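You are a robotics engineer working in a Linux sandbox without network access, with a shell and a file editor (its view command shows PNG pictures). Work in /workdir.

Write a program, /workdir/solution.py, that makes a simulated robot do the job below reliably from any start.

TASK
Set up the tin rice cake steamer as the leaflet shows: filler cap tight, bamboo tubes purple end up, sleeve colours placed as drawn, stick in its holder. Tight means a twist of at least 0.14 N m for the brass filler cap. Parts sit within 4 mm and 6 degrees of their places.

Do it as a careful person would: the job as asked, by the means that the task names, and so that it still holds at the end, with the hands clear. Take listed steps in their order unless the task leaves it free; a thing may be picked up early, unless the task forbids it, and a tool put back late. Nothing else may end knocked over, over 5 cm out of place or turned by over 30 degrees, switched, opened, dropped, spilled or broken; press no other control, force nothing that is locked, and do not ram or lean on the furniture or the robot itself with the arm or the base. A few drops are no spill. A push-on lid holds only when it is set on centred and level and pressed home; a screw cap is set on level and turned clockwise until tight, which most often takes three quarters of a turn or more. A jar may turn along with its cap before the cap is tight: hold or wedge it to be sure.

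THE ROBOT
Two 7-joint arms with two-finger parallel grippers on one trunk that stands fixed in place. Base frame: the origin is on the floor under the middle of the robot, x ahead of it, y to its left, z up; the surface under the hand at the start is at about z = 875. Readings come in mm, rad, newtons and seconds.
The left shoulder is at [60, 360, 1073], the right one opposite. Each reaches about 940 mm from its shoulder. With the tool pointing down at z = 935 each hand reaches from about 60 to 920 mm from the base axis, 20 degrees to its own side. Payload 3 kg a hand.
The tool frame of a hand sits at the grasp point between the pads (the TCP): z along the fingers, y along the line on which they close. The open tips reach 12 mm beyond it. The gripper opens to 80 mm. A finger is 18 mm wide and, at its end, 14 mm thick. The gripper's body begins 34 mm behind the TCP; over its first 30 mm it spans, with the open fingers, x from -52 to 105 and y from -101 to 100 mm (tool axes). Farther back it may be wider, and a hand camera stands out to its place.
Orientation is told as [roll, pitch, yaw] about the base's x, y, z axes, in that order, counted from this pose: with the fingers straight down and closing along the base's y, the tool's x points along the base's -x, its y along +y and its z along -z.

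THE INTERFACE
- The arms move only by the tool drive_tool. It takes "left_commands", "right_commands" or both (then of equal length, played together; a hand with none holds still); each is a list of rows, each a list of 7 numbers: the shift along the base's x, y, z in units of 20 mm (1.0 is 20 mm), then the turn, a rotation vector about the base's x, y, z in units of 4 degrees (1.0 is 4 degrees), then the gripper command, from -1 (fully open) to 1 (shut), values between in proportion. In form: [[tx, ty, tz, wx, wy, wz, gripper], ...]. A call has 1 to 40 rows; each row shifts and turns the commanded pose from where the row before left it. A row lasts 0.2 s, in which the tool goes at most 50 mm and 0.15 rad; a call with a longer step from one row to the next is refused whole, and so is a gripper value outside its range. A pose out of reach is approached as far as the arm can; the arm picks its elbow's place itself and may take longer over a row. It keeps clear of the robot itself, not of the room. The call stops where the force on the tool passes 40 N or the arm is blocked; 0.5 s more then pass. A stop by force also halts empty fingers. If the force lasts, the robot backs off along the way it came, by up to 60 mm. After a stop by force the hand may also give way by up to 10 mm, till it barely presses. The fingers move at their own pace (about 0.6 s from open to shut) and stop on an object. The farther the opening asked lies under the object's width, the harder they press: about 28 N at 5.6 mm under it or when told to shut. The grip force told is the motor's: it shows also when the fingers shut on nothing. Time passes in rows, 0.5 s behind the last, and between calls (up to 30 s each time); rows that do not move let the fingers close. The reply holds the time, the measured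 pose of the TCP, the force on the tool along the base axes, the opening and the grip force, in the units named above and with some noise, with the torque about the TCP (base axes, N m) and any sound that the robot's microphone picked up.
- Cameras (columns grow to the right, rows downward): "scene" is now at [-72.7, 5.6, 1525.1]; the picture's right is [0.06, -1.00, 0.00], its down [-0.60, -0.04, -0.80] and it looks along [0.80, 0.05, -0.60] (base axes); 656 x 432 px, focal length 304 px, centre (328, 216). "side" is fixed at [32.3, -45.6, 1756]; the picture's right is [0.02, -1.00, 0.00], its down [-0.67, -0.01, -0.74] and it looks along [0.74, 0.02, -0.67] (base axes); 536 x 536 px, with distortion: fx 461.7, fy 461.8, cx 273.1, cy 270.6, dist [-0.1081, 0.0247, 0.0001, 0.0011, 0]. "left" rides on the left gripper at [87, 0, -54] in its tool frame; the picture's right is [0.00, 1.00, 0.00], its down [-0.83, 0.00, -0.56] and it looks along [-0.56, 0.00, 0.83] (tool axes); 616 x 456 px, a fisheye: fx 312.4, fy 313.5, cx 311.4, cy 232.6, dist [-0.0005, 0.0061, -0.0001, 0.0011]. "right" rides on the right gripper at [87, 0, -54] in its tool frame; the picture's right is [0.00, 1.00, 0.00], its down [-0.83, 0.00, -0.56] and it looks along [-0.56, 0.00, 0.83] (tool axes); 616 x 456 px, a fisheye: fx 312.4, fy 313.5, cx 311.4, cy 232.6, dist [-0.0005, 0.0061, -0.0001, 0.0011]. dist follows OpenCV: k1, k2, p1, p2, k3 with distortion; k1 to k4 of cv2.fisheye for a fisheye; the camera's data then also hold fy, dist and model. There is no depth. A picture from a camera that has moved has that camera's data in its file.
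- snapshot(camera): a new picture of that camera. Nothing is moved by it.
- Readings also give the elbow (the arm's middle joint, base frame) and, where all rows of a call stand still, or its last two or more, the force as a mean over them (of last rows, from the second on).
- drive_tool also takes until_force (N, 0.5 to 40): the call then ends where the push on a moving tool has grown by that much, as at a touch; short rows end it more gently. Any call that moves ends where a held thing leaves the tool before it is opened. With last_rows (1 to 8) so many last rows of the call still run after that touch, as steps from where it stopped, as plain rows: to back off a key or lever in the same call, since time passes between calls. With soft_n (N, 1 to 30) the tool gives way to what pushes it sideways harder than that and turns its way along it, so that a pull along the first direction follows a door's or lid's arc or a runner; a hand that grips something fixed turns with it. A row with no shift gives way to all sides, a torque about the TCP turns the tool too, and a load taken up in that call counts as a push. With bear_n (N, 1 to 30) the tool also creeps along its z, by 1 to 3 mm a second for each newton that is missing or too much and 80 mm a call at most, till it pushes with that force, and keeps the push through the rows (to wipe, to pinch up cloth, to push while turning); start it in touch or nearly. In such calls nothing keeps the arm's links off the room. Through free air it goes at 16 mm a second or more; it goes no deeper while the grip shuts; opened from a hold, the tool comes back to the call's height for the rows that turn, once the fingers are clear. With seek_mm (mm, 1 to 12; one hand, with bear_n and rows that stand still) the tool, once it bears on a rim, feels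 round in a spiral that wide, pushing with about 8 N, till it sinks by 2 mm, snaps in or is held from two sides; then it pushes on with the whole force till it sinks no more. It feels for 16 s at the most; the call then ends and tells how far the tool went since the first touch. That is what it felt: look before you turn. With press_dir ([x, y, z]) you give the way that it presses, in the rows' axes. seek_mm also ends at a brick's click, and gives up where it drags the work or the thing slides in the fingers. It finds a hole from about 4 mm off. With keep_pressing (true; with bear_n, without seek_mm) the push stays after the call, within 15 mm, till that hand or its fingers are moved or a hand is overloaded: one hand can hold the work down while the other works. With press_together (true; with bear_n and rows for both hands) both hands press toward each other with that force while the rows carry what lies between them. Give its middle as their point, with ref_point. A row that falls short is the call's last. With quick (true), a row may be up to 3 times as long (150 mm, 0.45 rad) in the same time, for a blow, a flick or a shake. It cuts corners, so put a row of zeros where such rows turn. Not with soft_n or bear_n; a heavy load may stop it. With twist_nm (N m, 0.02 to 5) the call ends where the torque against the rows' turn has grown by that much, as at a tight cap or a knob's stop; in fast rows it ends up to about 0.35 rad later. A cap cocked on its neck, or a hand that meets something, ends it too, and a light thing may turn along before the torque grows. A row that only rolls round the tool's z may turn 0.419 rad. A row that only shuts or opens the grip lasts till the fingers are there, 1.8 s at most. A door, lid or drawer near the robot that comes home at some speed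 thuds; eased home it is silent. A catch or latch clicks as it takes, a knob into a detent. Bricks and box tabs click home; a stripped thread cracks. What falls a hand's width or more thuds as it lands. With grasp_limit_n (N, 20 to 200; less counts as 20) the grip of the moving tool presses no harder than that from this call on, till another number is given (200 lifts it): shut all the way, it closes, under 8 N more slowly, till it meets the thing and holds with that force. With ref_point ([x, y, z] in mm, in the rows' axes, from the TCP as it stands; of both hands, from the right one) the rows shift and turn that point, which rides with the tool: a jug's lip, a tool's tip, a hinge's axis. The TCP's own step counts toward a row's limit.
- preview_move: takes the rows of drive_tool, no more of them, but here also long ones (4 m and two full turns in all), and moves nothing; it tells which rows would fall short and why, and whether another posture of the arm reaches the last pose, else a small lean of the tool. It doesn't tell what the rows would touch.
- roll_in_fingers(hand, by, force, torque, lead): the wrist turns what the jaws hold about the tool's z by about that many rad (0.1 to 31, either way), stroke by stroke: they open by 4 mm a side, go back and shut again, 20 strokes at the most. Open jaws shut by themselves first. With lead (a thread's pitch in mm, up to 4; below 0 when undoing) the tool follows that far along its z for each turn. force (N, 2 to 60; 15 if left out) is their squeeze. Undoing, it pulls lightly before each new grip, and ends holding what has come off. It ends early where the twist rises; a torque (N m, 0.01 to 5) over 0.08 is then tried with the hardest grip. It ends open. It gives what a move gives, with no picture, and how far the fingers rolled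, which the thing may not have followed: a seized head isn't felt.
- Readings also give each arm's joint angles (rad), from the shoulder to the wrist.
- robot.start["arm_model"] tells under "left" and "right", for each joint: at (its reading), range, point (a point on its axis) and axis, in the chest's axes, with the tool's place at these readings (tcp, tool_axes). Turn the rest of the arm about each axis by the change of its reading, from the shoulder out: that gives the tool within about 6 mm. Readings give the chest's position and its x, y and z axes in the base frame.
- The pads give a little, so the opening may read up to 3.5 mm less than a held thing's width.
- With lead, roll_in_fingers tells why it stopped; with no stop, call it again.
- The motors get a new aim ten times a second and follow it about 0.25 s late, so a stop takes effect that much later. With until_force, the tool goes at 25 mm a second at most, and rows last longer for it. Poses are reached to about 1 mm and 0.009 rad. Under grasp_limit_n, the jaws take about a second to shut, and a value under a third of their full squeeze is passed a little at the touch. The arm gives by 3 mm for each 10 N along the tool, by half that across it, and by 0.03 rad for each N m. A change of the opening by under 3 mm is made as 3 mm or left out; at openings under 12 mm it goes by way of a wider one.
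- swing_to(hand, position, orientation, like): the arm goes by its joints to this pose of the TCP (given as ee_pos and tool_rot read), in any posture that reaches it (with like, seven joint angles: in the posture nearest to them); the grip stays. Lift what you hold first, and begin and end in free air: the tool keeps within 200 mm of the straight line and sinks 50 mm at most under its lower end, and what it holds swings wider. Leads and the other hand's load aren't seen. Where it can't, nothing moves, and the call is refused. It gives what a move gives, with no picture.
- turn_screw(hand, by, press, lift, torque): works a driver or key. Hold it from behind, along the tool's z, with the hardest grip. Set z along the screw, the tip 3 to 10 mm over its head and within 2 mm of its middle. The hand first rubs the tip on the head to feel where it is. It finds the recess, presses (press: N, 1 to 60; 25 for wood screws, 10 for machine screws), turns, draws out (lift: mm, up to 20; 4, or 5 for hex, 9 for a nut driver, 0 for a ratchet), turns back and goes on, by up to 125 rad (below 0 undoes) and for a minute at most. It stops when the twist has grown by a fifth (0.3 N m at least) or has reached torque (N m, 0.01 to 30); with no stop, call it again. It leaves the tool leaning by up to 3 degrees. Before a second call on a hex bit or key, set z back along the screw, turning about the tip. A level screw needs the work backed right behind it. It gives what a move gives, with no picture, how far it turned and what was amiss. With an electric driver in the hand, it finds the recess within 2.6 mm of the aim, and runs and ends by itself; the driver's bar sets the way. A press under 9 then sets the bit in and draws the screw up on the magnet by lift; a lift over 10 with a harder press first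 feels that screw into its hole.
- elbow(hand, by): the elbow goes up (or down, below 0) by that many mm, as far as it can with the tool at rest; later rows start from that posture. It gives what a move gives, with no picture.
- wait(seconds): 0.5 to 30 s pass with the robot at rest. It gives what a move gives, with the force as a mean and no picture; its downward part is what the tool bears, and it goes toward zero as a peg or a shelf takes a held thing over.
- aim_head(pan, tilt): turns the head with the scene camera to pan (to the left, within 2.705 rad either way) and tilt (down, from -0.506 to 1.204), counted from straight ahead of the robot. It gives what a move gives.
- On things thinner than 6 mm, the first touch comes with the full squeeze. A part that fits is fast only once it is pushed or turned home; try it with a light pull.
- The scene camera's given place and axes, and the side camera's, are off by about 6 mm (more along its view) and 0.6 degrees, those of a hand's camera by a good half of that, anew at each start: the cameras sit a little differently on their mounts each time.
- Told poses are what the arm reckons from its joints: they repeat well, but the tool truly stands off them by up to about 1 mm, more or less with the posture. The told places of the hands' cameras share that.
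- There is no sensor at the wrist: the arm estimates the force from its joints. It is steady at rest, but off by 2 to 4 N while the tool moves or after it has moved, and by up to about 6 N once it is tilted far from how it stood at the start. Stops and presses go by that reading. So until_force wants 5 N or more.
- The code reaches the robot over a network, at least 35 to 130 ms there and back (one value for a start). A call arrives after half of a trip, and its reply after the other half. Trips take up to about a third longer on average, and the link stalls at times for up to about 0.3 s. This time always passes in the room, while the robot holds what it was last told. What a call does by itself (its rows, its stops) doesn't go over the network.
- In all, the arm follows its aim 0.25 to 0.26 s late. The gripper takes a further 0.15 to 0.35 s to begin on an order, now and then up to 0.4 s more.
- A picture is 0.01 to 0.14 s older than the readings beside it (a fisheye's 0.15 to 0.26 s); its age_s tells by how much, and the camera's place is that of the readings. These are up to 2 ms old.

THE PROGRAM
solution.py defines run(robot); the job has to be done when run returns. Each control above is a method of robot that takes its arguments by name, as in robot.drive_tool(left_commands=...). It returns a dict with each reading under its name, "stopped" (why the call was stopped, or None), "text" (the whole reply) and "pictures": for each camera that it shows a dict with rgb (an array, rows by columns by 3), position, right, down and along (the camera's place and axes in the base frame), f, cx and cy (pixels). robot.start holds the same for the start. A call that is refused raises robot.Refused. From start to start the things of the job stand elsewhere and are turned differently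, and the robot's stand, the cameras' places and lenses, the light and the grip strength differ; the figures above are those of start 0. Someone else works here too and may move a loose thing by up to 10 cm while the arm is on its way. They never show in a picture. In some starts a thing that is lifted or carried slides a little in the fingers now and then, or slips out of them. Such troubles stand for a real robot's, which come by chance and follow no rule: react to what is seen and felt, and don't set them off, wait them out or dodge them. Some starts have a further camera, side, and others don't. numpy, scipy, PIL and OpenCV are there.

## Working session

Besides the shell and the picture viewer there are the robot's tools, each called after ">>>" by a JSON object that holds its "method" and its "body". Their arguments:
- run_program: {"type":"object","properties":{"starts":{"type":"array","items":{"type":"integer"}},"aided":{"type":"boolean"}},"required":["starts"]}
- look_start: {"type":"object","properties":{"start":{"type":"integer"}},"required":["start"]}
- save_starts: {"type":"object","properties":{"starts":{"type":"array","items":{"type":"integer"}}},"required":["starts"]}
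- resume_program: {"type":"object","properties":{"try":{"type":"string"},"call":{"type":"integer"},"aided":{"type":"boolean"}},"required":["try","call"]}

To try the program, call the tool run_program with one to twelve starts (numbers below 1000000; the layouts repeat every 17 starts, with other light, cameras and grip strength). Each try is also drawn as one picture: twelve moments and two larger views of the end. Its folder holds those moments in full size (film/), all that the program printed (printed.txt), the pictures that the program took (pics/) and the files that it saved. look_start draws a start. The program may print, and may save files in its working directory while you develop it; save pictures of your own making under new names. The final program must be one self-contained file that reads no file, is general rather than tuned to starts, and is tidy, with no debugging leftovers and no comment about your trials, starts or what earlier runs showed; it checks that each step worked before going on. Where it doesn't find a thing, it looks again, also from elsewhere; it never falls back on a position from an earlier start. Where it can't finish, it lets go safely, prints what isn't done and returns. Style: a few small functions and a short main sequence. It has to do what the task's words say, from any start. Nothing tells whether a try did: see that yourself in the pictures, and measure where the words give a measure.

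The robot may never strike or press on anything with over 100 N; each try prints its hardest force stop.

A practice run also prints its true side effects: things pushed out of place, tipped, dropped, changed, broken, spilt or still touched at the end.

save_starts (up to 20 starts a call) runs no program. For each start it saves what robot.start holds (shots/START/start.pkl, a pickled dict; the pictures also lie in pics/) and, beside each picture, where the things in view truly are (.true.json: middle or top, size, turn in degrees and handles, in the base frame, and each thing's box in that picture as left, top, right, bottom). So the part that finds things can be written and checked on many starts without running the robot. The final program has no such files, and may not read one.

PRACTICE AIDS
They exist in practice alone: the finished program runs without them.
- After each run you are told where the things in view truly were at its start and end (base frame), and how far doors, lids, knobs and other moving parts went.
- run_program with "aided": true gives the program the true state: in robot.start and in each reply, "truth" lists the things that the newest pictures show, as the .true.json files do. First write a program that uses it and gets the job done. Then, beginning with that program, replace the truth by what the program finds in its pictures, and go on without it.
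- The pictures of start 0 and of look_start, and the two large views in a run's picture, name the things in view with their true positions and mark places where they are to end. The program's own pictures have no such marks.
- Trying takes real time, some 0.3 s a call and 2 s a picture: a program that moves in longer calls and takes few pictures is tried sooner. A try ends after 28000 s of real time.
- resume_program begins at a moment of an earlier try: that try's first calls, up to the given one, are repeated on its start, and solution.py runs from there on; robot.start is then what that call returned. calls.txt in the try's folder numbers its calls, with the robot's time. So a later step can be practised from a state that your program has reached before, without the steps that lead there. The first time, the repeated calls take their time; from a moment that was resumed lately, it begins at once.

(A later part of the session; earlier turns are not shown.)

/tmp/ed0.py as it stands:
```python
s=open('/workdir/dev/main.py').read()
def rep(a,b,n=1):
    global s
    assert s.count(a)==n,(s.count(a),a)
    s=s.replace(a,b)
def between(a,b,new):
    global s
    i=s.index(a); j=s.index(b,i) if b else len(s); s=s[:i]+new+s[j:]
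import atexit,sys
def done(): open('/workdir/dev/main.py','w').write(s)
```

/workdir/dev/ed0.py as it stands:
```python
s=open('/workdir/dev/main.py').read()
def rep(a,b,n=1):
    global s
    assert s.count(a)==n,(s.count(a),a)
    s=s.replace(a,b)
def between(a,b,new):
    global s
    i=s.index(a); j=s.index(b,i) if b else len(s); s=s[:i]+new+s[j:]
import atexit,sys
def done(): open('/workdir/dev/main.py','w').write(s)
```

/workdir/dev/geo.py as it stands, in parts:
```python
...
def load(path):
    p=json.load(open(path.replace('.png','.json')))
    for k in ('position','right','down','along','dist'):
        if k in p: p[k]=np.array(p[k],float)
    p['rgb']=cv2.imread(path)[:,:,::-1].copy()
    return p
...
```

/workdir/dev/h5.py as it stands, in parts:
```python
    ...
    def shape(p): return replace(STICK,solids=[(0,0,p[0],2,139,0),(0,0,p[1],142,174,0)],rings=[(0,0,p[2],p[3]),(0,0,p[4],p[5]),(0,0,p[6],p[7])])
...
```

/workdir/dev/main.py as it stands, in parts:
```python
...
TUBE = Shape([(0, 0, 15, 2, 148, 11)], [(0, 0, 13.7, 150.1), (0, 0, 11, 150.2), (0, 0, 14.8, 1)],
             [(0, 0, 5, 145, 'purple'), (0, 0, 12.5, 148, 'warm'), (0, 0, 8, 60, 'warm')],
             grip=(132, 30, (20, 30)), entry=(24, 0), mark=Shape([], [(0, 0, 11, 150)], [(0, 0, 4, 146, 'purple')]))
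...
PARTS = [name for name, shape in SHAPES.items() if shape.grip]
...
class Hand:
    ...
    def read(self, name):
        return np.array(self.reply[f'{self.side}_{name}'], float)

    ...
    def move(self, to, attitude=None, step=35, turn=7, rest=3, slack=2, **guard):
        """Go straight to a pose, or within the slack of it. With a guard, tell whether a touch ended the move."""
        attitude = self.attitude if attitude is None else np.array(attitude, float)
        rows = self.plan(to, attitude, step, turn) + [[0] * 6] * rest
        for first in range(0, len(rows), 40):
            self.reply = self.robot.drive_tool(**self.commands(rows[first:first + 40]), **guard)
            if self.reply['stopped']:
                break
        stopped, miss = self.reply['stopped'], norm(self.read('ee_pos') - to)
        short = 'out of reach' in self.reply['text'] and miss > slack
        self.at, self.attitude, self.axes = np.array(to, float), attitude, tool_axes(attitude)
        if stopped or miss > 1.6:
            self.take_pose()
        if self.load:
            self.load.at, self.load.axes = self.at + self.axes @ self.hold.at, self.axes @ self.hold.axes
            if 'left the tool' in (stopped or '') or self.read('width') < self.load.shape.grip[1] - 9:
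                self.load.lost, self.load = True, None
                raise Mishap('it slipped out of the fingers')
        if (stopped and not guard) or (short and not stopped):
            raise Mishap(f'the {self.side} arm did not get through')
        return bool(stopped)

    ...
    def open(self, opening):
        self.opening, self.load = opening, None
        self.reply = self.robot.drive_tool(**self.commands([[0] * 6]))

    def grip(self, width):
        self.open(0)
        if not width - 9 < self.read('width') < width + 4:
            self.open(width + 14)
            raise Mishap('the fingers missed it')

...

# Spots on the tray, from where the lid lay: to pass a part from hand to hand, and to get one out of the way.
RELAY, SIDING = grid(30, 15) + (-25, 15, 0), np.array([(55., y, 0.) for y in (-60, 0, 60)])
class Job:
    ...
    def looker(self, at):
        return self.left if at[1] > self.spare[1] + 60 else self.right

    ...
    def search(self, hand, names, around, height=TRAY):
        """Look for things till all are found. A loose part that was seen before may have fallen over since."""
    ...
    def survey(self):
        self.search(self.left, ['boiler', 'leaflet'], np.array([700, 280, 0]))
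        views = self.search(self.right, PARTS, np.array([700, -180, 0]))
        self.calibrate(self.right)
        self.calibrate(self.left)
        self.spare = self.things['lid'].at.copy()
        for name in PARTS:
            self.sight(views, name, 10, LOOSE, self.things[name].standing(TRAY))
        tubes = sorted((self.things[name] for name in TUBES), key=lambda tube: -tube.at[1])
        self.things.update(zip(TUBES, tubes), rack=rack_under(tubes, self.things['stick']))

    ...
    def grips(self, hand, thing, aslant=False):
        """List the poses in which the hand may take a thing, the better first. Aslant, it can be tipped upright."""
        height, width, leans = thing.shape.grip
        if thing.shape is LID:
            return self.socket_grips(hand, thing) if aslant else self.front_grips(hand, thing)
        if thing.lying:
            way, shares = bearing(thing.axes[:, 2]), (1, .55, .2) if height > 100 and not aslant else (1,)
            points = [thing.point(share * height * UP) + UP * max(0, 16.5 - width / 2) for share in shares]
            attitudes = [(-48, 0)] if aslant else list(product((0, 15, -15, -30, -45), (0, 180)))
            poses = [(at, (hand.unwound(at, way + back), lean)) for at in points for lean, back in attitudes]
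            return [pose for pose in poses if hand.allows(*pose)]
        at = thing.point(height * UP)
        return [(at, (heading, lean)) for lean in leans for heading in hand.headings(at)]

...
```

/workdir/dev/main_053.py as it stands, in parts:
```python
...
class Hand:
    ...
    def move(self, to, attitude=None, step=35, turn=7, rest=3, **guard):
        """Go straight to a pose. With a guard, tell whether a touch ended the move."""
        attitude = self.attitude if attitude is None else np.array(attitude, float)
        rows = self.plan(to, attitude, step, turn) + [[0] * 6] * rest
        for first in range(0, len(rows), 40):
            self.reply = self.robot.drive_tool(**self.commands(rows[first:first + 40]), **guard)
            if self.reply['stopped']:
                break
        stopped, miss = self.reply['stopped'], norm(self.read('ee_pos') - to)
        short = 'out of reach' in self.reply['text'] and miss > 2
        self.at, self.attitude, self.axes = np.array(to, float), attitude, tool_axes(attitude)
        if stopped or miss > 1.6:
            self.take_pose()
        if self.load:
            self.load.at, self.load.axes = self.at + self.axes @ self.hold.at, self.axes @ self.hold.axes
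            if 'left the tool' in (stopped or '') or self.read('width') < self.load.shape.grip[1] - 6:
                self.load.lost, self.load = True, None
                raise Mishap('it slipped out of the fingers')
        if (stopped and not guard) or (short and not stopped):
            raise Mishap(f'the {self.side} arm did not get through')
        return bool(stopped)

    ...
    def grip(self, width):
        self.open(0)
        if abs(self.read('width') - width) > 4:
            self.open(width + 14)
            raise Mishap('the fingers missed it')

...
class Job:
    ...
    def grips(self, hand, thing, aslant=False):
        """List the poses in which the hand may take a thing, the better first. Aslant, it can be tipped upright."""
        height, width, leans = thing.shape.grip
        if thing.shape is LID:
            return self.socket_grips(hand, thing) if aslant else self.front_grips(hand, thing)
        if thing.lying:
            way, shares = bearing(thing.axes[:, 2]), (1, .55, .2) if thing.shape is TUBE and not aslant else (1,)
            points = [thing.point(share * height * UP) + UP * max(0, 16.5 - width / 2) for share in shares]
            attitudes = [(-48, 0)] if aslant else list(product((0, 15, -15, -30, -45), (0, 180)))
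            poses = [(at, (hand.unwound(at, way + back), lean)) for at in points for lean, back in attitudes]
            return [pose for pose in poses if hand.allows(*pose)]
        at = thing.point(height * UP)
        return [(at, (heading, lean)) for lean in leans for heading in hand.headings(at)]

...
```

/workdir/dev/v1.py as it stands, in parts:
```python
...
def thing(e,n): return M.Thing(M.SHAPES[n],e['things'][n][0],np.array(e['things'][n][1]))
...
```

```bash
cd /workdir; dev/py - <<'E'
exec(open('/workdir/dev/ed0.py').read())
rep("self.read('width') < self.load.shape.grip[1] - 9:","self.read('width') < self.load.shape.grip[1] - 6:")
rep("        if not width - 9 < self.read('width') < width + 4:","        if abs(self.read('width') - width) > 4:")
rep("if height > 100 and not aslant else (1,)","if thing.shape is TUBE and not aslant else (1,)")
done()
E
diff dev/main_053.py dev/main.py; cp dev/main.py dev/main_057.py; dev/build
```

```text
460,461c460,461
<     def move(self, to, attitude=None, step=35, turn=7, rest=3, **guard):
<         """Go straight to a pose. With a guard, tell whether a touch ended the move."""
---
>     def move(self, to, attitude=None, step=35, turn=7, rest=3, slack=2, **guard):
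>         """Go straight to a pose, or within the slack of it. With a guard, tell whether a touch ended the move."""
469c469
<         short = 'out of reach' in self.reply['text'] and miss > 2
---
>         short = 'out of reach' in self.reply['text'] and miss > slack
587a588,590
>     def looker(self, at):
>         return self.left if at[1] > self.spare[1] + 60 else self.right
> 
607c610
<             hand.move(end, attitude, rest=1)
---
>             hand.move(end, attitude, rest=1, slack=40)
682c685,686
<         found = list(filter(None, (detect(views, [pose], radius, give, others, doubt) for pose in poses)))
---
>         found = [detect(views, [pose], reach, give, others, doubt) for pose, reach in product(poses, (radius, 0))]
>         found = list(filter(None, found))
729c733,734
<         view = self.look_at(self.right, np.mean([thing.at for thing in loose.values()], 0) * FLAT + TRAY * UP, 0, 400)
---
>         middle = np.mean([thing.at for thing in loose.values()], 0) * FLAT + TRAY * UP
>         view = self.look_at(self.looker(middle), middle, 0, 400)
735c740
<                 self.search(self.left if thing.at[1] > self.spare[1] + 60 else self.right, [name], thing.at)
---
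>                 self.search(self.looker(thing.at), [name], thing.at)
938c943
<         self.travel(hand, *max(poses, key=lambda pose: hand.merit(*pose, 0, [self.things['leaflet']])))
---
>         self.travel(hand, *max(poses, key=lambda pose: min(3, hand.merit(*pose, 0, self.others(name)))))
1091 dev/main.py
```

>>> {"method": "run_program", "body": {"starts": [95,96,97,98,99,100,101,17,18,23,24,26], "aided": true}}

```text
start 95: the program ran to its end; ended at 980 s after 554 calls; force stops 0; side effects: none; picture: runs/057_start95/film.png
truly, at the start (base frame, mm): tin steamer boiler middle [682.0, 203.0, 935.0], turned -95.0 degrees; tin nozzle lid middle [686.0, -53.0, 898.0], turned -57.0 degrees; bamboo tube middle [736.0, -206.0, 956.0], turned -92.0 degrees; cloth grip sleeve middle [632.0, -239.0, 916.0], turned -92.0 degrees; bamboo tube middle [735.0, -262.0, 956.0], turned -92.0 degrees; cloth grip sleeve middle [630.0, -303.0, 916.0], turned -92.0 degrees; bamboo tube middle [733.0, -318.0, 956.0], turned -92.0 degrees; cloth grip sleeve middle [634.0, -175.0, 916.0], turned -92.0 degrees; push stick middle [729.0, -364.0, 969.0], turned -92.0 degrees; brass filler cap middle [632.0, -357.0, 897.0], turned -92.0 degrees; steamer parts tray middle [682.0, -171.0, 892.0], turned -92.0 degrees; ice block middle [861.0, 138.0, 896.0], turned -180.0 degrees; ice block middle [885.0, 90.0, 896.0], turned -180.0 degrees
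truly, at the end (base frame, mm): tin steamer boiler middle [682.0, 202.0, 935.0], turned -97.0 degrees; tin nozzle lid middle [681.0, 202.0, 990.0], turned -97.0 degrees; bamboo tube middle [707.0, 244.0, 1058.0], turned 7.0 degrees; cloth grip sleeve middle [630.0, 207.0, 1042.0], turned -47.0 degrees; bamboo tube middle [696.0, 154.0, 1058.0], turned 4.0 degrees; cloth grip sleeve middle [697.0, 154.0, 1042.0], turned -63.0 degrees; bamboo tube middle [631.0, 208.0, 1058.0], turned 21.0 degrees; cloth grip sleeve middle [707.0, 243.0, 1042.0], turned -58.0 degrees; push stick middle [611.0, 137.0, 986.0], turned -49.0 degrees; brass filler cap middle [736.0, 195.0, 1000.0], turned -163.0 degrees; steamer leaflet middle [678.0, 562.0, 1008.0], turned -86.0 degrees; steamer parts tray middle [683.0, -171.0, 892.0], turned -92.0 degrees
truly, parts that move: bowl cabinet left drawer slides from 0 (shut) to 328 (open) mm: 0 at the start, 0 to 0 on the way, 0 at the end; bowl cabinet right drawer slides from 0 (shut) to 328 (open) mm: 0 at the start, 0 to 0 on the way, 0 at the end; ice crusher lid turns from 0 (shut) to 110 (open) degrees: -0 at the start, -0 to -0 on the way, -0 at the end
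['put in the right tube: it slipped out of the fingers', 'put in the blue sleeve: it slipped out of the fingers', 'The steamer is set up.'] The steamer is set up.

start 96: the program ran to its end; ended at 874 s after 500 calls; force stops 0; side effects: none; picture: runs/057_start96/film.png
truly, at the start (base frame, mm): tin steamer boiler middle [679.0, 196.0, 935.0], turned -96.0 degrees; tin nozzle lid middle [690.0, -62.0, 898.0], turned -55.0 degrees; bamboo tube middle [745.0, -213.0, 956.0], turned -90.0 degrees; cloth grip sleeve middle [642.0, -249.0, 916.0], turned -90.0 degrees; bamboo tube middle [745.0, -269.0, 956.0], turned -90.0 degrees; cloth grip sleeve middle [642.0, -313.0, 916.0], turned -90.0 degrees; bamboo tube middle [745.0, -325.0, 956.0], turned -90.0 degrees; cloth grip sleeve middle [642.0, -185.0, 916.0], turned -90.0 degrees; push stick middle [743.0, -371.0, 969.0], turned -90.0 degrees; brass filler cap middle [645.0, -367.0, 897.0], turned -90.0 degrees; steamer parts tray middle [690.0, -180.0, 892.0], turned -90.0 degrees; calamansi middle [849.0, -507.0, 889.0], turned -101.0 degrees; calamansi middle [851.0, -549.0, 888.0], turned 180.0 degrees; drinking glass middle [860.0, -235.0, 918.0], turned -180.0 degrees
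truly, at the end (base frame, mm): tin steamer boiler middle [681.0, 195.0, 935.0], turned -98.0 degrees; tin nozzle lid middle [680.0, 194.0, 990.0], turned -97.0 degrees; bamboo tube middle [708.0, 236.0, 1058.0], turned 18.0 degrees; cloth grip sleeve middle [631.0, 200.0, 1042.0], turned -60.0 degrees; bamboo tube middle [695.0, 147.0, 1058.0], turned 15.0 degrees; cloth grip sleeve middle [695.0, 147.0, 1042.0], turned -4.0 degrees; bamboo tube middle [631.0, 201.0, 1058.0], turned 13.0 degrees; cloth grip sleeve middle [707.0, 236.0, 1042.0], turned -46.0 degrees; push stick middle [611.0, 132.0, 987.0], turned -48.0 degrees; brass filler cap middle [735.0, 187.0, 1000.0], turned 177.0 degrees; steamer leaflet middle [677.0, 545.0, 1008.0], turned -89.0 degrees; steamer parts tray middle [690.0, -180.0, 892.0], turned -90.0 degrees
truly, parts that move: bowl cabinet left drawer slides from 0 (shut) to 328 (open) mm: 0 at the start, 0 to 0 on the way, 0 at the end; bowl cabinet right drawer slides from 0 (shut) to 328 (open) mm: 0 at the start, 0 to 0 on the way, 0 at the end; ice crusher lid turns from 0 (shut) to 110 (open) degrees: -0 at the start, -0 to -0 on the way, -0 at the end
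['The steamer is set up.'] The steamer is set up.

start 97: the program ran to its end; ended at 904 s after 502 calls; force stops 0; side effects: none; picture: runs/057_start97/film.png
truly, at the start (base frame, mm): tin steamer boiler middle [665.0, 245.0, 935.0], turned -90.0 degrees; tin nozzle lid middle [690.0, -12.0, 898.0], turned -55.0 degrees; bamboo tube middle [745.0, -163.0, 956.0], turned -90.0 degrees; cloth grip sleeve middle [642.0, -199.0, 916.0], turned -90.0 degrees; bamboo tube middle [745.0, -219.0, 956.0], turned -90.0 degrees; cloth grip sleeve middle [642.0, -263.0, 916.0], turned -90.0 degrees; bamboo tube middle [745.0, -275.0, 956.0], turned -90.0 degrees; cloth grip sleeve middle [642.0, -135.0, 916.0], turned -90.0 degrees; push stick middle [743.0, -321.0, 969.0], turned -90.0 degrees; brass filler cap middle [645.0, -317.0, 897.0], turned -90.0 degrees; steamer parts tray middle [690.0, -130.0, 892.0], turned -90.0 degrees; drinking glass middle [860.0, -185.0, 918.0], turned -180.0 degrees; calamansi middle [849.0, -457.0, 889.0], turned -101.0 degrees
truly, at the end (base frame, mm): tin steamer boiler middle [665.0, 244.0, 935.0], turned -91.0 degrees; tin nozzle lid middle [665.0, 245.0, 990.0], turned -91.0 degrees; bamboo tube middle [687.0, 289.0, 1058.0], turned 9.0 degrees; cloth grip sleeve middle [616.0, 246.0, 1042.0], turned -56.0 degrees; bamboo tube middle [685.0, 199.0, 1058.0], turned 25.0 degrees; cloth grip sleeve middle [686.0, 200.0, 1042.0], turned -72.0 degrees; bamboo tube middle [615.0, 246.0, 1058.0], turned 23.0 degrees; cloth grip sleeve middle [688.0, 289.0, 1042.0], turned -46.0 degrees; push stick middle [602.0, 172.0, 986.0], turned -49.0 degrees; brass filler cap middle [720.0, 243.0, 1000.0],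 turned -173.0 degrees; steamer leaflet middle [695.0, 628.0, 1008.0], turned -90.0 degrees; steamer parts tray middle [690.0, -130.0, 892.0], turned -90.0 degrees
truly, parts that move: bowl cabinet left drawer slides from 0 (shut) to 328 (open) mm: 0 at the start, 0 to 0 on the way, 0 at the end; mould plunger slides from 0 (shut) to 12 (open) mm: -0 at the start, -0 to -0 on the way, -0 at the end; bowl cabinet right drawer slides from 0 (shut) to 328 (open) mm: 0 at the start, 0 to 0 on the way, 0 at the end; ice crusher lid turns from 0 (shut) to 110 (open) degrees: -0 at the start, -0 to -0 on the way, -0 at the end
['The steamer is set up.'] The steamer is set up.

start 98: the program ran to its end; ended at 961 s after 548 calls; force stops 0; side effects: none; picture: runs/057_start98/film.png
truly, at the start (base frame, mm): tin steamer boiler middle [659.0, 211.0, 935.0], turned -91.0 degrees; tin nozzle lid middle [681.0, -65.0, 898.0], turned -52.0 degrees; bamboo tube middle [744.0, -213.0, 956.0], turned -87.0 degrees; cloth grip sleeve middle [643.0, -254.0, 916.0], turned -87.0 degrees; bamboo tube middle [747.0, -269.0, 956.0], turned -87.0 degrees; cloth grip sleeve middle [646.0, -318.0, 916.0], turned -87.0 degrees; bamboo tube middle [750.0, -325.0, 956.0], turned -87.0 degrees; cloth grip sleeve middle [639.0, -190.0, 916.0], turned -87.0 degrees; push stick middle [750.0, -371.0, 969.0], turned -87.0 degrees; brass filler cap middle [652.0, -372.0, 897.0], turned -87.0 degrees; ice block middle [861.0, 138.0, 896.0], turned 180.0 degrees; ice block middle [885.0, 90.0, 896.0], turned 180.0 degrees; ice tub middle [885.0, 115.0, 890.0], turned 180.0 degrees; ice block middle [909.0, 138.0, 896.0], turned 180.0 degrees; melamine bowl middle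 [885.0, 275.0, 903.0], turned 180.0 degrees
truly, at the end (base frame, mm): tin steamer boiler middle [659.0, 211.0, 935.0], turned -91.0 degrees; tin nozzle lid middle [658.0, 210.0, 990.0], turned -91.0 degrees; bamboo tube middle [680.0, 256.0, 1058.0], turned 13.0 degrees; cloth grip sleeve middle [608.0, 210.0, 1042.0], turned -48.0 degrees; bamboo tube middle [678.0, 164.0, 1058.0], turned 13.0 degrees; cloth grip sleeve middle [678.0, 164.0, 1042.0], turned -3.0 degrees; bamboo tube middle [608.0, 211.0, 1058.0], turned 17.0 degrees; cloth grip sleeve middle [681.0, 255.0, 1042.0], turned -63.0 degrees; push stick middle [596.0, 138.0, 986.0], turned -43.0 degrees; brass filler cap middle [714.0, 209.0, 1000.0], turned 5.0 degrees; steamer leaflet middle [690.0, 550.0, 1008.0], turned -90.0 degrees; steamer parts tray middle [687.0, -183.0, 892.0], turned -87.0 degrees
truly, parts that move: bowl cabinet left drawer slides from 0 (shut) to 328 (open) mm: 0 at the start, 0 to 0 on the way, 0 at the end; bowl cabinet right drawer slides from 0 (shut) to 328 (open) mm: 0 at the start, 0 to 0 on the way, 0 at the end
['put in the left tube: it has slid too far in the fingers', 'put in the right tube: it has slid too far in the fingers', 'The steamer is set up.'] The steamer is set up.

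start 99: the program ran to its end; ended at 968 s after 546 calls; force stops 0; side effects: none; picture: runs/057_start99/film.png
truly, at the start (base frame, mm): tin steamer boiler middle [761.0, 153.0, 935.0], turned -89.0 degrees; tin nozzle lid middle [732.0, -107.0, 898.0], turned -57.0 degrees; bamboo tube middle [781.0, -260.0, 956.0], turned -92.0 degrees; cloth grip sleeve middle [677.0, -292.0, 916.0], turned -92.0 degrees; bamboo tube middle [779.0, -316.0, 956.0], turned -92.0 degrees; cloth grip sleeve middle [675.0, -356.0, 916.0], turned -92.0 degrees; bamboo tube middle [777.0, -372.0, 956.0], turned -92.0 degrees; cloth grip sleeve middle [679.0, -229.0, 916.0], turned -92.0 degrees; push stick middle [773.0, -418.0, 969.0], turned -92.0 degrees; brass filler cap middle [676.0, -410.0, 897.0], turned -92.0 degrees; steamer parts tray middle [727.0, -225.0, 892.0], turned -92.0 degrees
truly, at the end (base frame, mm): tin steamer boiler middle [763.0, 151.0, 935.0], turned -92.0 degrees; tin nozzle lid middle [762.0, 151.0, 990.0], turned -93.0 degrees; bamboo tube middle [785.0, 195.0, 1058.0], turned 4.0 degrees; cloth grip sleeve middle [711.0, 153.0, 1042.0], turned -60.0 degrees; bamboo tube middle [781.0, 104.0, 1058.0], turned 12.0 degrees; cloth grip sleeve middle [782.0, 104.0, 1042.0], turned -22.0 degrees; bamboo tube middle [712.0, 153.0, 1058.0], turned 18.0 degrees; cloth grip sleeve middle [785.0, 194.0, 1042.0], turned -57.0 degrees; push stick middle [698.0, 79.0, 986.0], turned -53.0 degrees; brass filler cap middle [818.0, 149.0, 1000.0], turned -179.0 degrees; steamer leaflet middle [745.0, 521.0, 1008.0], turned -89.0 degrees; steamer parts tray middle [727.0, -225.0, 892.0], turned -92.0 degrees
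truly, parts that move: bowl cabinet left drawer slides from 0 (shut) to 328 (open) mm: 0 at the start, 0 to 0 on the way, 0 at the end; bowl cabinet right drawer slides from 0 (shut) to 328 (open) mm: 0 at the start, 0 to 0 on the way, 0 at the end; ice crusher lid turns from 0 (shut) to 110 (open) degrees: -0 at the start, -0 to -0 on the way, -0 at the end
['tighten the cap: the fingers met something', 'While lifting the hand: the left arm did not get through', 'The steamer is set up.'] The steamer is set up.

start 100: the program ran to its end; ended at 971 s after 540 calls; force stops 0; side effects: none; picture: runs/057_start100/film.png
truly, at the start (base frame, mm): tin steamer boiler middle [667.0, 196.0, 935.0], turned -94.0 degrees; tin nozzle lid middle [696.0, -56.0, 898.0], turned -54.0 degrees; bamboo tube middle [754.0, -205.0, 956.0], turned -89.0 degrees; cloth grip sleeve middle [652.0, -244.0, 916.0], turned -89.0 degrees; bamboo tube middle [756.0, -261.0, 956.0], turned -89.0 degrees; cloth grip sleeve middle [654.0, -308.0, 916.0], turned -89.0 degrees; bamboo tube middle [757.0, -317.0, 956.0], turned -89.0 degrees; cloth grip sleeve middle [651.0, -180.0, 916.0], turned -89.0 degrees; push stick middle [756.0, -364.0, 969.0], turned -89.0 degrees; brass filler cap middle [658.0, -362.0, 897.0], turned -89.0 degrees; ice block middle [861.0, 138.0, 896.0], turned -180.0 degrees; ice block middle [885.0, 90.0, 896.0], turned -180.0 degrees
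truly, at the end (base frame, mm): tin steamer boiler middle [669.0, 193.0, 935.0], turned -95.0 degrees; tin nozzle lid middle [668.0, 193.0, 990.0], turned -95.0 degrees; bamboo tube middle [692.0, 237.0, 1058.0], turned 9.0 degrees; cloth grip sleeve middle [618.0, 198.0, 1042.0], turned -58.0 degrees; bamboo tube middle [684.0, 146.0, 1058.0], turned 17.0 degrees; cloth grip sleeve middle [684.0, 147.0, 1042.0], turned -75.0 degrees; bamboo tube middle [617.0, 198.0, 1058.0], turned 12.0 degrees; cloth grip sleeve middle [693.0, 236.0, 1042.0], turned -56.0 degrees; push stick middle [601.0, 124.0, 986.0], turned -46.0 degrees; brass filler cap middle [724.0, 188.0, 1000.0], turned 177.0 degrees; steamer leaflet middle [689.0, 568.0, 1008.0], turned -88.0 degrees; steamer parts tray middle [699.0, -174.0, 892.0], turned -89.0 degrees
truly, parts that move: bowl cabinet left drawer slides from 0 (shut) to 328 (open) mm: 0 at the start, 0 to 0 on the way, 0 at the end; mould plunger slides from 0 (shut) to 12 (open) mm: -0 at the start, -0 to -0 on the way, -0 at the end; bowl cabinet right drawer slides from 0 (shut) to 328 (open) mm: 0 at the start, 0 to 0 on the way, 0 at the end; ice crusher lid turns from 0 (shut) to 110 (open) degrees: -0 at the start, -0 to -0 on the way, -0 at the end
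['put in the right tube: it slipped out of the fingers', 'The steamer is set up.'] The steamer is set up.

start 101: the program ran to its end; ended at 1137 s after 657 calls; force stops 0; side effects: none; picture: runs/057_start101/film.png
truly, at the start (base frame, mm): tin steamer boiler middle [703.0, 236.0, 935.0], turned -87.0 degrees; tin nozzle lid middle [690.0, -12.0, 898.0], turned -55.0 degrees; bamboo tube middle [745.0, -163.0, 956.0], turned -90.0 degrees; cloth grip sleeve middle [642.0, -199.0, 916.0], turned -90.0 degrees; bamboo tube middle [745.0, -219.0, 956.0], turned -90.0 degrees; cloth grip sleeve middle [642.0, -263.0, 916.0], turned -90.0 degrees; bamboo tube middle [745.0, -275.0, 956.0], turned -90.0 degrees; cloth grip sleeve middle [642.0, -135.0, 916.0], turned -90.0 degrees; push stick middle [743.0, -321.0, 969.0], turned -90.0 degrees; brass filler cap middle [645.0, -317.0, 897.0], turned -90.0 degrees; steamer parts tray middle [690.0, -130.0, 892.0], turned -90.0 degrees; ice block middle [861.0, 188.0, 896.0], turned -180.0 degrees; ice block middle [885.0, 140.0, 896.0], turned -180.0 degrees; ice tub middle [885.0, 165.0, 890.0], turned -180.0 degrees; melamine bowl middle [885.0, 325.0, 903.0], turned -180.0 degrees; drinking glass middle [860.0, -185.0, 918.0], turned -180.0 degrees
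truly, at the end (base frame, mm): tin steamer boiler middle [634.0, 249.0, 935.0], turned -90.0 degrees; tin nozzle lid middle [633.0, 249.0, 990.0], turned -89.0 degrees; bamboo tube middle [653.0, 294.0, 1058.0], turned 19.0 degrees; cloth grip sleeve middle [582.0, 249.0, 1042.0], turned -59.0 degrees; bamboo tube middle [655.0, 203.0, 1058.0], turned 24.0 degrees; cloth grip sleeve middle [655.0, 204.0, 1042.0], turned -71.0 degrees; bamboo tube middle [583.0, 248.0, 1058.0], turned 22.0 degrees; cloth grip sleeve middle [654.0, 294.0, 1042.0], turned -58.0 degrees; push stick middle [572.0, 175.0, 986.0], turned -48.0 degrees; brass filler cap middle [689.0, 249.0, 1000.0], turned 169.0 degrees; steamer leaflet middle [691.0, 600.0, 1008.0], turned -92.0 degrees; steamer parts tray middle [690.0, -130.0, 892.0], turned -90.0 degrees
truly, parts that move: bowl cabinet left drawer slides from 0 (shut) to 328 (open) mm: 0 at the start, 0 to 0 on the way, 0 at the end; ice crusher lid turns from 0 (shut) to 110 (open) degrees: -0 at the start, -0 to -0 on the way, -0 at the end; bowl cabinet right drawer slides from 0 (shut) to 328 (open) mm: 0 at the start, 0 to 0 on the way, 0 at the end
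['put on the lid: it slipped out of the fingers', 'put on the cap: it slipped out of the fingers', 'put in the front tube: it has slid too far in the fingers', 'put in the front tube: it has slid too far in the fingers', 'put in the blue sleeve: it slipped out of the fingers', 'The steamer is set up.'] The steamer is set up.

start 17: the program ran to its end; ended at 906 s after 499 calls; force stops 0; side effects: none; picture: runs/057_start17/film.png
truly, at the start (base frame, mm): tin steamer boiler middle [735.0, 253.0, 935.0], turned -95.0 degrees; tin nozzle lid middle [743.0, -6.0, 898.0], turned -53.0 degrees; bamboo tube middle [803.0, -155.0, 956.0], turned -88.0 degrees; cloth grip sleeve middle [701.0, -194.0, 916.0], turned -88.0 degrees; bamboo tube middle [805.0, -211.0, 956.0], turned -88.0 degrees; cloth grip sleeve middle [703.0, -258.0, 916.0], turned -88.0 degrees; bamboo tube middle [807.0, -267.0, 956.0], turned -88.0 degrees; cloth grip sleeve middle [699.0, -130.0, 916.0], turned -88.0 degrees; push stick middle [807.0, -313.0, 969.0], turned -88.0 degrees; brass filler cap middle [708.0, -312.0, 897.0], turned -88.0 degrees; ice block middle [911.0, 188.0, 896.0], turned -180.0 degrees
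truly, at the end (base frame, mm): tin steamer boiler middle [734.0, 251.0, 935.0], turned -96.0 degrees; tin nozzle lid middle [733.0, 252.0, 990.0], turned -97.0 degrees; bamboo tube middle [760.0, 295.0, 1058.0], turned 8.0 degrees; cloth grip sleeve middle [683.0, 257.0, 1042.0], turned -54.0 degrees; bamboo tube middle [748.0, 205.0, 1058.0], turned 15.0 degrees; cloth grip sleeve middle [748.0, 205.0, 1042.0], turned -72.0 degrees; bamboo tube middle [683.0, 258.0, 1058.0], turned 23.0 degrees; cloth grip sleeve middle [760.0, 295.0, 1042.0], turned -57.0 degrees; push stick middle [666.0, 184.0, 986.0], turned -49.0 degrees; brass filler cap middle [788.0, 246.0, 1000.0], turned 176.0 degrees; steamer leaflet middle [733.0, 616.0, 1008.0], turned -90.0 degrees
truly, parts that move: bowl cabinet left drawer slides from 0 (shut) to 328 (open) mm: 0 at the start, 0 to 0 on the way, 0 at the end; baking cabinet right drawer slides from 0 (shut) to 328 (open) mm: 0 at the start, 0 to 0 on the way, 0 at the end; bowl cabinet right drawer slides from 0 (shut) to 328 (open) mm: 0 at the start, 0 to 0 on the way, 0 at the end; ice crusher lid turns from 0 (shut) to 110 (open) degrees: -0 at the start, -0 to -0 on the way, -0 at the end
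['The steamer is set up.'] The steamer is set up.

start 18: the program ran to its end; ended at 976 s after 559 calls; force stops 0; side effects: none; picture: runs/057_start18/film.png
truly, at the start (base frame, mm): tin steamer boiler middle [737.0, 242.0, 935.0], turned -86.0 degrees; tin nozzle lid middle [742.0, -6.0, 898.0], turned -54.0 degrees; bamboo tube middle [801.0, -156.0, 956.0], turned -89.0 degrees; cloth grip sleeve middle [698.0, -195.0, 916.0], turned -89.0 degrees; bamboo tube middle [802.0, -212.0, 956.0], turned -89.0 degrees; cloth grip sleeve middle [700.0, -259.0, 916.0], turned -89.0 degrees; bamboo tube middle [803.0, -268.0, 956.0], turned -89.0 degrees; cloth grip sleeve middle [697.0, -131.0, 916.0], turned -89.0 degrees; push stick middle [802.0, -314.0, 969.0], turned -89.0 degrees; brass filler cap middle [704.0, -312.0, 897.0], turned -89.0 degrees
truly, at the end (base frame, mm): tin steamer boiler middle [736.0, 240.0, 935.0], turned -88.0 degrees; tin nozzle lid middle [735.0, 240.0, 990.0], turned -88.0 degrees; bamboo tube middle [754.0, 286.0, 1058.0], turned 7.0 degrees; cloth grip sleeve middle [684.0, 238.0, 1042.0], turned -31.0 degrees; bamboo tube middle [758.0, 196.0, 1058.0], turned 24.0 degrees; cloth grip sleeve middle [758.0, 196.0, 1042.0], turned -50.0 degrees; bamboo tube middle [685.0, 238.0, 1058.0], turned 20.0 degrees; cloth grip sleeve middle [754.0, 287.0, 1042.0], turned -27.0 degrees; push stick middle [677.0, 164.0, 986.0], turned -52.0 degrees; brass filler cap middle [791.0, 242.0, 1000.0], turned 174.0 degrees; steamer leaflet middle [727.0, 605.0, 1008.0], turned -91.0 degrees
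truly, parts that move: bowl cabinet left drawer slides from 0 (shut) to 328 (open) mm: 0 at the start, 0 to 0 on the way, 0 at the end; bowl cabinet right drawer slides from 0 (shut) to 328 (open) mm: 0 at the start, 0 to 0 on the way, 0 at the end; ice crusher lid turns from 0 (shut) to 110 (open) degrees: -0 at the start, -0 to -0 on the way, -0 at the end
['put in the red sleeve: it slipped out of the fingers', 'The steamer is set up.'] SHORT left travel [ 518.7  379.2 1209.4] to [ 520.  380. 1210.] [0.1 0.3] F [-0.4 -1.4  0. ] w 80.2

start 23: the program ran to its end; ended at 865 s after 494 calls; force stops 0; side effects: none; picture: runs/057_start23/film.png
truly, at the start (base frame, mm): tin steamer boiler middle [657.0, 251.0, 935.0], turned -91.0 degrees; tin nozzle lid middle [698.0, -4.0, 898.0], turned -59.0 degrees; bamboo tube middle [743.0, -159.0, 956.0], turned -94.0 degrees; cloth grip sleeve middle [637.0, -188.0, 916.0], turned -94.0 degrees; bamboo tube middle [739.0, -215.0, 956.0], turned -94.0 degrees; cloth grip sleeve middle [633.0, -252.0, 916.0], turned -94.0 degrees; bamboo tube middle [735.0, -271.0, 956.0], turned -94.0 degrees; cloth grip sleeve middle [642.0, -124.0, 916.0], turned -94.0 degrees; push stick middle [730.0, -317.0, 969.0], turned -94.0 degrees; brass filler cap middle [632.0, -306.0, 897.0], turned -94.0 degrees; steamer parts tray middle [690.0, -122.0, 892.0], turned -94.0 degrees; drinking glass middle [860.0, -185.0, 918.0], turned -180.0 degrees; ice block middle [861.0, 188.0, 896.0], turned -180.0 degrees
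truly, at the end (base frame, mm): tin steamer boiler middle [659.0, 250.0, 935.0], turned -92.0 degrees; tin nozzle lid middle [660.0, 250.0, 990.0], turned -93.0 degrees; bamboo tube middle [684.0, 294.0, 1058.0], turned 14.0 degrees; cloth grip sleeve middle [610.0, 251.0, 1042.0], turned -61.0 degrees; bamboo tube middle [679.0, 204.0, 1058.0], turned 10.0 degrees; cloth grip sleeve middle [679.0, 204.0, 1042.0], turned -8.0 degrees; bamboo tube middle [610.0, 252.0, 1058.0], turned 18.0 degrees; cloth grip sleeve middle [685.0, 293.0, 1042.0], turned -52.0 degrees; push stick middle [594.0, 178.0, 986.0], turned -53.0 degrees; brass filler cap middle [714.0, 247.0, 1000.0], turned 172.0 degrees; steamer leaflet middle [674.0, 617.0, 1008.0], turned -92.0 degrees; steamer parts tray middle [690.0, -122.0, 892.0], turned -94.0 degrees
truly, parts that move: mould plunger slides from 0 (shut) to 12 (open) mm: -0 at the start, -0 to -0 on the way, -0 at the end; bowl cabinet left drawer slides from 0 (shut) to 328 (open) mm: 0 at the start, 0 to 0 on the way, 0 at the end; baking cabinet right drawer slides from 0 (shut) to 328 (open) mm: 0 at the start, 0 to 0 on the way, 0 at the end; bowl cabinet right drawer slides from 0 (shut) to 328 (open) mm: 0 at the start, 0 to 0 on the way, 0 at the end; ice crusher lid turns from 0 (shut) to 110 (open) degrees: -0 at the start, -0 to -0 on the way, -0 at the end
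['The steamer is set up.'] The steamer is set up.

start 24: the program ran to its end; ended at 903 s after 516 calls; force stops 0; side effects: none; picture: runs/057_start24/film.png
truly, at the start (base frame, mm): tin steamer boiler middle [686.0, 253.0, 935.0], turned -96.0 degrees; tin nozzle lid middle [683.0, -9.0, 898.0], turned -57.0 degrees; bamboo tube middle [733.0, -161.0, 956.0], turned -92.0 degrees; cloth grip sleeve middle [629.0, -194.0, 916.0], turned -92.0 degrees; bamboo tube middle [732.0, -217.0, 956.0], turned -92.0 degrees; cloth grip sleeve middle [627.0, -258.0, 916.0], turned -92.0 degrees; bamboo tube middle [730.0, -273.0, 956.0], turned -92.0 degrees; cloth grip sleeve middle [631.0, -130.0, 916.0], turned -92.0 degrees; push stick middle [727.0, -319.0, 969.0], turned -92.0 degrees; brass filler cap middle [629.0, -312.0, 897.0], turned -92.0 degrees; steamer parts tray middle [679.0, -126.0, 892.0], turned -92.0 degrees; calamansi middle [849.0, -457.0, 889.0], turned -101.0 degrees; calamansi middle [851.0, -499.0, 888.0], turned 180.0 degrees; calamansi middle [892.0, -457.0, 888.0], turned -59.0 degrees; calamansi middle [888.0, -500.0, 888.0], turned -140.0 degrees; drinking glass middle [860.0, -185.0, 918.0], turned -180.0 degrees
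truly, at the end (base frame, mm): tin steamer boiler middle [684.0, 253.0, 935.0], turned -96.0 degrees; tin nozzle lid middle [683.0, 254.0, 990.0], turned -97.0 degrees; bamboo tube middle [709.0, 296.0, 1058.0], turned 19.0 degrees; cloth grip sleeve middle [633.0, 259.0, 1042.0], turned -60.0 degrees; bamboo tube middle [699.0, 206.0, 1058.0], turned 15.0 degrees; cloth grip sleeve middle [700.0, 205.0, 1042.0], turned 84.0 degrees; bamboo tube middle [634.0, 259.0, 1058.0], turned 23.0 degrees; cloth grip sleeve middle [709.0, 296.0, 1042.0], turned -59.0 degrees; push stick middle [615.0, 187.0, 986.0], turned -51.0 degrees; brass filler cap middle [739.0, 247.0, 1000.0], turned 165.0 degrees; steamer leaflet middle [676.0, 608.0, 1008.0], turned -87.0 degrees; steamer parts tray middle [679.0, -126.0, 892.0], turned -92.0 degrees
truly, parts that move: bowl cabinet left drawer slides from 0 (shut) to 328 (open) mm: 0 at the start, 0 to 0 on the way, 0 at the end; bowl cabinet right drawer slides from 0 (shut) to 328 (open) mm: 0 at the start, 0 to 0 on the way, 0 at the end; ice crusher lid turns from 0 (shut) to 110 (open) degrees: -0 at the start, -0 to -0 on the way, -0 at the end
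['put in the red sleeve: it is no longer there', 'The steamer is set up.'] The steamer is set up.

start 26: the program ran to its end; ended at 892 s after 491 calls; force stops 0; side effects: none; picture: runs/057_start26/film.png
truly, at the start (base frame, mm): tin steamer boiler middle [669.0, 194.0, 935.0], turned -94.0 degrees; tin nozzle lid middle [678.0, -62.0, 898.0], turned -56.0 degrees; bamboo tube middle [730.0, -214.0, 956.0], turned -91.0 degrees; cloth grip sleeve middle [627.0, -248.0, 916.0], turned -91.0 degrees; bamboo tube middle [729.0, -270.0, 956.0], turned -91.0 degrees; cloth grip sleeve middle [625.0, -312.0, 916.0], turned -91.0 degrees; bamboo tube middle [728.0, -326.0, 956.0], turned -91.0 degrees; cloth grip sleeve middle [628.0, -184.0, 916.0], turned -91.0 degrees; push stick middle [726.0, -373.0, 969.0], turned -91.0 degrees; brass filler cap middle [627.0, -366.0, 897.0], turned -91.0 degrees
truly, at the end (base frame, mm): tin steamer boiler middle [669.0, 194.0, 935.0], turned -95.0 degrees; tin nozzle lid middle [669.0, 195.0, 990.0], turned -95.0 degrees; bamboo tube middle [694.0, 238.0, 1058.0], turned 7.0 degrees; cloth grip sleeve middle [619.0, 199.0, 1042.0], turned -57.0 degrees; bamboo tube middle [685.0, 148.0, 1058.0], turned 25.0 degrees; cloth grip sleeve middle [685.0, 148.0, 1042.0], turned -72.0 degrees; bamboo tube middle [619.0, 199.0, 1058.0], turned 22.0 degrees; cloth grip sleeve middle [695.0, 237.0, 1042.0], turned -48.0 degrees; push stick middle [600.0, 127.0, 987.0], turned -48.0 degrees; brass filler cap middle [724.0, 189.0, 1000.0], turned 176.0 degrees; steamer leaflet middle [674.0, 540.0, 1008.0], turned -87.0 degrees; steamer parts tray middle [676.0, -180.0, 892.0], turned -91.0 degrees
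truly, parts that move: bowl cabinet left drawer slides from 0 (shut) to 328 (open) mm: 0 at the start, 0 to 0 on the way, 0 at the end; bowl cabinet right drawer slides from 0 (shut) to 328 (open) mm: 0 at the start, 0 to 0 on the way, 0 at the end
['The steamer is set up.'] The steamer is set up.
```

```bash
cd /workdir; sed -n '/STEP tighten/,/STEP put in the left/p' runs/057_start99/out.txt | grep -v "SEE\|POSTURE" | cut -c1-210 | head -40; for k in 98 101; do grep -B3 -A2 "MISHAP check_load" runs/057_start$k/out.txt | grep -v "^put\|MISHAP" | cut -c1-150; done; dev/sum 057 0
```

```text
STEP tighten the cap 218.0 cpu 38
   STOP left screw_down [ 819.3  150.6 1033.6] to [ 818.7  151.1 1015.9] [54.8 11.8] F [-2.  -0.8 -0.3] w 37.6 stopped in row 4 (left hand): the force on th 
tighten the cap: the fingers met something
   SHORT left clear_hands [ 818.   151.2 1096.1] to [ 819.3  150.6 1143.6] [54.8 11.9] F [-2.8  0.3  1.3] w 49.6  [0.347, 0.986, -0.084, 0.503, -0.127, 1.59, 1.253]
While lifting the hand: the left arm did not get through
   STOP left screw_down [ 818.2  150.5 1015.3] to [ 817.6  150.4 1015.2] [-16.4  12. ] F [-1.7 -1.7  0.9] w 30.4 stopped in row 12 (left hand): the torque gre 
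   TORQUE 0.04 [-28.4  12. ]
   STOP left screw_down [ 817.3  150.3 1015.9] to [ 817.6  150.4 1015.2] [-20.2  11.9] F [-2.2 -1.6  0.9] w 30.4 stopped in row 13 (left hand): the torque gre 
   TORQUE 0.04 [-32.2  11.9]
   STOP left screw_down [ 816.9  150.2 1016.1] to [ 817.6  150.4 1015.2] [ 5.3 12.1] F [-1.9 -0.9 -0.3] w 30.4 stopped in row 8 (left hand): the torque grew 
   TORQUE 0.21 [-6.7 12.1]
   TORQUE 0.32 [43. 12.]
   SHORT right travel [ 518.2 -379.5 1210.8] to [ 520. -380. 1210.] [ 0.5 -0.2] F [-0.9 -0.2  0.7] w 35.6  [-0.412, -0.339, 0.309, 2.051, 0.11, 1.417, -0.145]
STEP put in the left tube 456.7 cpu 42
   CHOOSE left [ 655.  -49. 1013.] [-34.5  20. ] room 66.0 stretch 592
   SEE tube #37 left r14 0.57 by pick [654.7 -48.  880.9] d[-0.4  1.  -0.1] tilt 0.1 ERR [-0.4  0.2 -0.1] tt 0 0.0s
   SEE tube #37 left r0 0.57 by pick [654.7 -48.  880.9] d[-0.4  1.  -0.1] tilt 0.1 ERR [-0.4  0.2 -0.1] tt 0 0.0s
   STOP left put_down [ 654.3  -47.  1065.8] to [ 655.2  -46.6 1020.7] [-34.   20.1] F [ 0.4 -0.6 -1.2] w 28.8 stopped in row 6 (left hand): the force
--
   CHOOSE left [ 655.7  -49.2 1013. ] [-34.5  20. ] room 66.0 stretch 592
   SEE tube #50 left r14 0.59 by pick [653.1 -48.  881. ] d[-2.6  1.2  0. ] tilt 0.1 ERR [-0.9  0.1  0. ] tt 0 0.0s
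   SEE tube #50 left r0 0.59 by pick [653.1 -48.  881. ] d[-2.5  1.2  0. ] tilt 0.1 ERR [-0.9  0.1  0. ] tt 0 0.0s
   STOP left put_down [ 654.8  -46.6 1041.8] to [ 655.2  -45.8 1023. ] [-34.4  20.2] F [-0.1  0.1  0.4] w 28.5 stopped in row 16 (left hand): the forc
   CHOOSE left [ 665.     3.2 1013. ] [-30.5  20. ] room 61.5 stretch 573
   SEE tube #69 left r14 0.68 by pick [666.7   1.  881.4] d[ 1.8 -2.2  0.4] tilt 0.1 ERR [ 0.7 -0.9  0.4] tt 0 0.0s
   SEE tube #69 left r0 0.68 by pick [666.7   1.  881.4] d[ 1.7 -2.2  0.4] tilt 0.1 ERR [ 0.7 -0.8  0.4] tt 0 0.0s
   STOP left put_down [ 668.9    1.4 1041.6] to [ 668.3    1.8 1023.3] [-30.3  20.1] F [-0.9 -0.9  0.7] w 28.6 stopped in row 16 (left hand): the forc
--
   CHOOSE left [ 667.8    1.2 1013.7] [-30.5  20. ] room 62.2 stretch 576
   SEE tube #74 left r14 0.65 by pick [667.2   1.1 881.3] d[-0.9 -0.3 -0.4] tilt 0.2 ERR [ 0.1 -0.8  0.3] tt 0 0.0s
   SEE tube #74 left r0 0.65 by pick [667.2   1.1 881.3] d[-0.9 -0.3 -0.4] tilt 0.2 ERR [ 0.1 -0.8  0.3] tt 0 0.0s
   STOP left put_down [ 668.4    2.1 1038.4] to [ 668.     2.3 1019.9] [-30.3  19.7] F [ 1.6 -1.3  1. ] w 28.6 stopped in row 16 (left hand): the forc
== 057_start100 lidtries 1 inserts 25 torque 0.05 -0.06 0.39 0.46 
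== 057_start101 lidtries 1 inserts 26 torque 0.22 0.36 
== 057_start17 lidtries 1 inserts 25 torque 0.07 0.22 0.31 
== 057_start18 lidtries 1 inserts 25 torque -0.01 -0.09 0.03 -0.04 0.29 0.38 
== 057_start23 lidtries 1 inserts 25 torque 0.39 0.16 
== 057_start24 lidtries 1 inserts 25 torque 0.25 0.26 
== 057_start26 lidtries 1 inserts 25 torque 0.29 0.32 
== 057_start95 lidtries 1 inserts 25 torque 0.33 0.42 
== 057_start96 lidtries 1 inserts 25 torque 0.05 0.51 0.49 
== 057_start97 lidtries 1 inserts 25 torque 0.10 0.38 0.44 
== 057_start98 lidtries 1 inserts 25 torque 0.20 0.28 
== 057_start99 lidtries 1 inserts 26 torque 0.04 0.04 0.21 0.32 
```

```bash
cd /workdir; dev/py - <<'E'
exec(open('/workdir/dev/ed0.py').read())
rep("""        self.search(self.left, ['boiler', 'leaflet'], np.array([700, 280, 0]))
        views = self.search(self.right, PARTS, np.array([700, -180, 0]))
""","""        self.search(self.left, ['boiler', 'leaflet'], LEFT_HALF)
        views = self.search(self.right, PARTS, RIGHT_HALF)
""")
rep("""# Spots on the tray, from where the lid lay""","""# The stretches of the counter over which the search begins.
LEFT_HALF, RIGHT_HALF = np.array([700, 280, 0]), np.array([700, -180, 0])
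# Spots on the tray, from where the lid lay""")
rep('''    def looker(self, at):
''','''    def looker(self, at):
        """Give the hand that can look at a point without crossing over the steamer."""
''')
done()
E
grep -n -i "start\|trial\|earlier\|debug\|truth\|open(" dev/main.py | grep -v "\.open(\|def open"; awk 'length>120' dev/main.py; python3 -m pyflakes dev/main.py 2>&1 | head; dev/build
```

```text
434:        self.robot, self.side, self.reply = robot, side, robot.start
436:        self.shoulder = np.array(robot.start['chest position']) + (60, 360 * self.outward, 0)
606:            start, end = (at * FLAT + UP * max(at[2], height) for at in (hand.at, to))
607:            way = zip(np.linspace(start, end, 16), np.linspace(hand.attitude, attitude, 16))
610:        if start[2] > hand.at[2] + 1:
611:            hand.move(start, step=25, rest=1)
python3.13: No module named pyflakes
1094 dev/main.py
```

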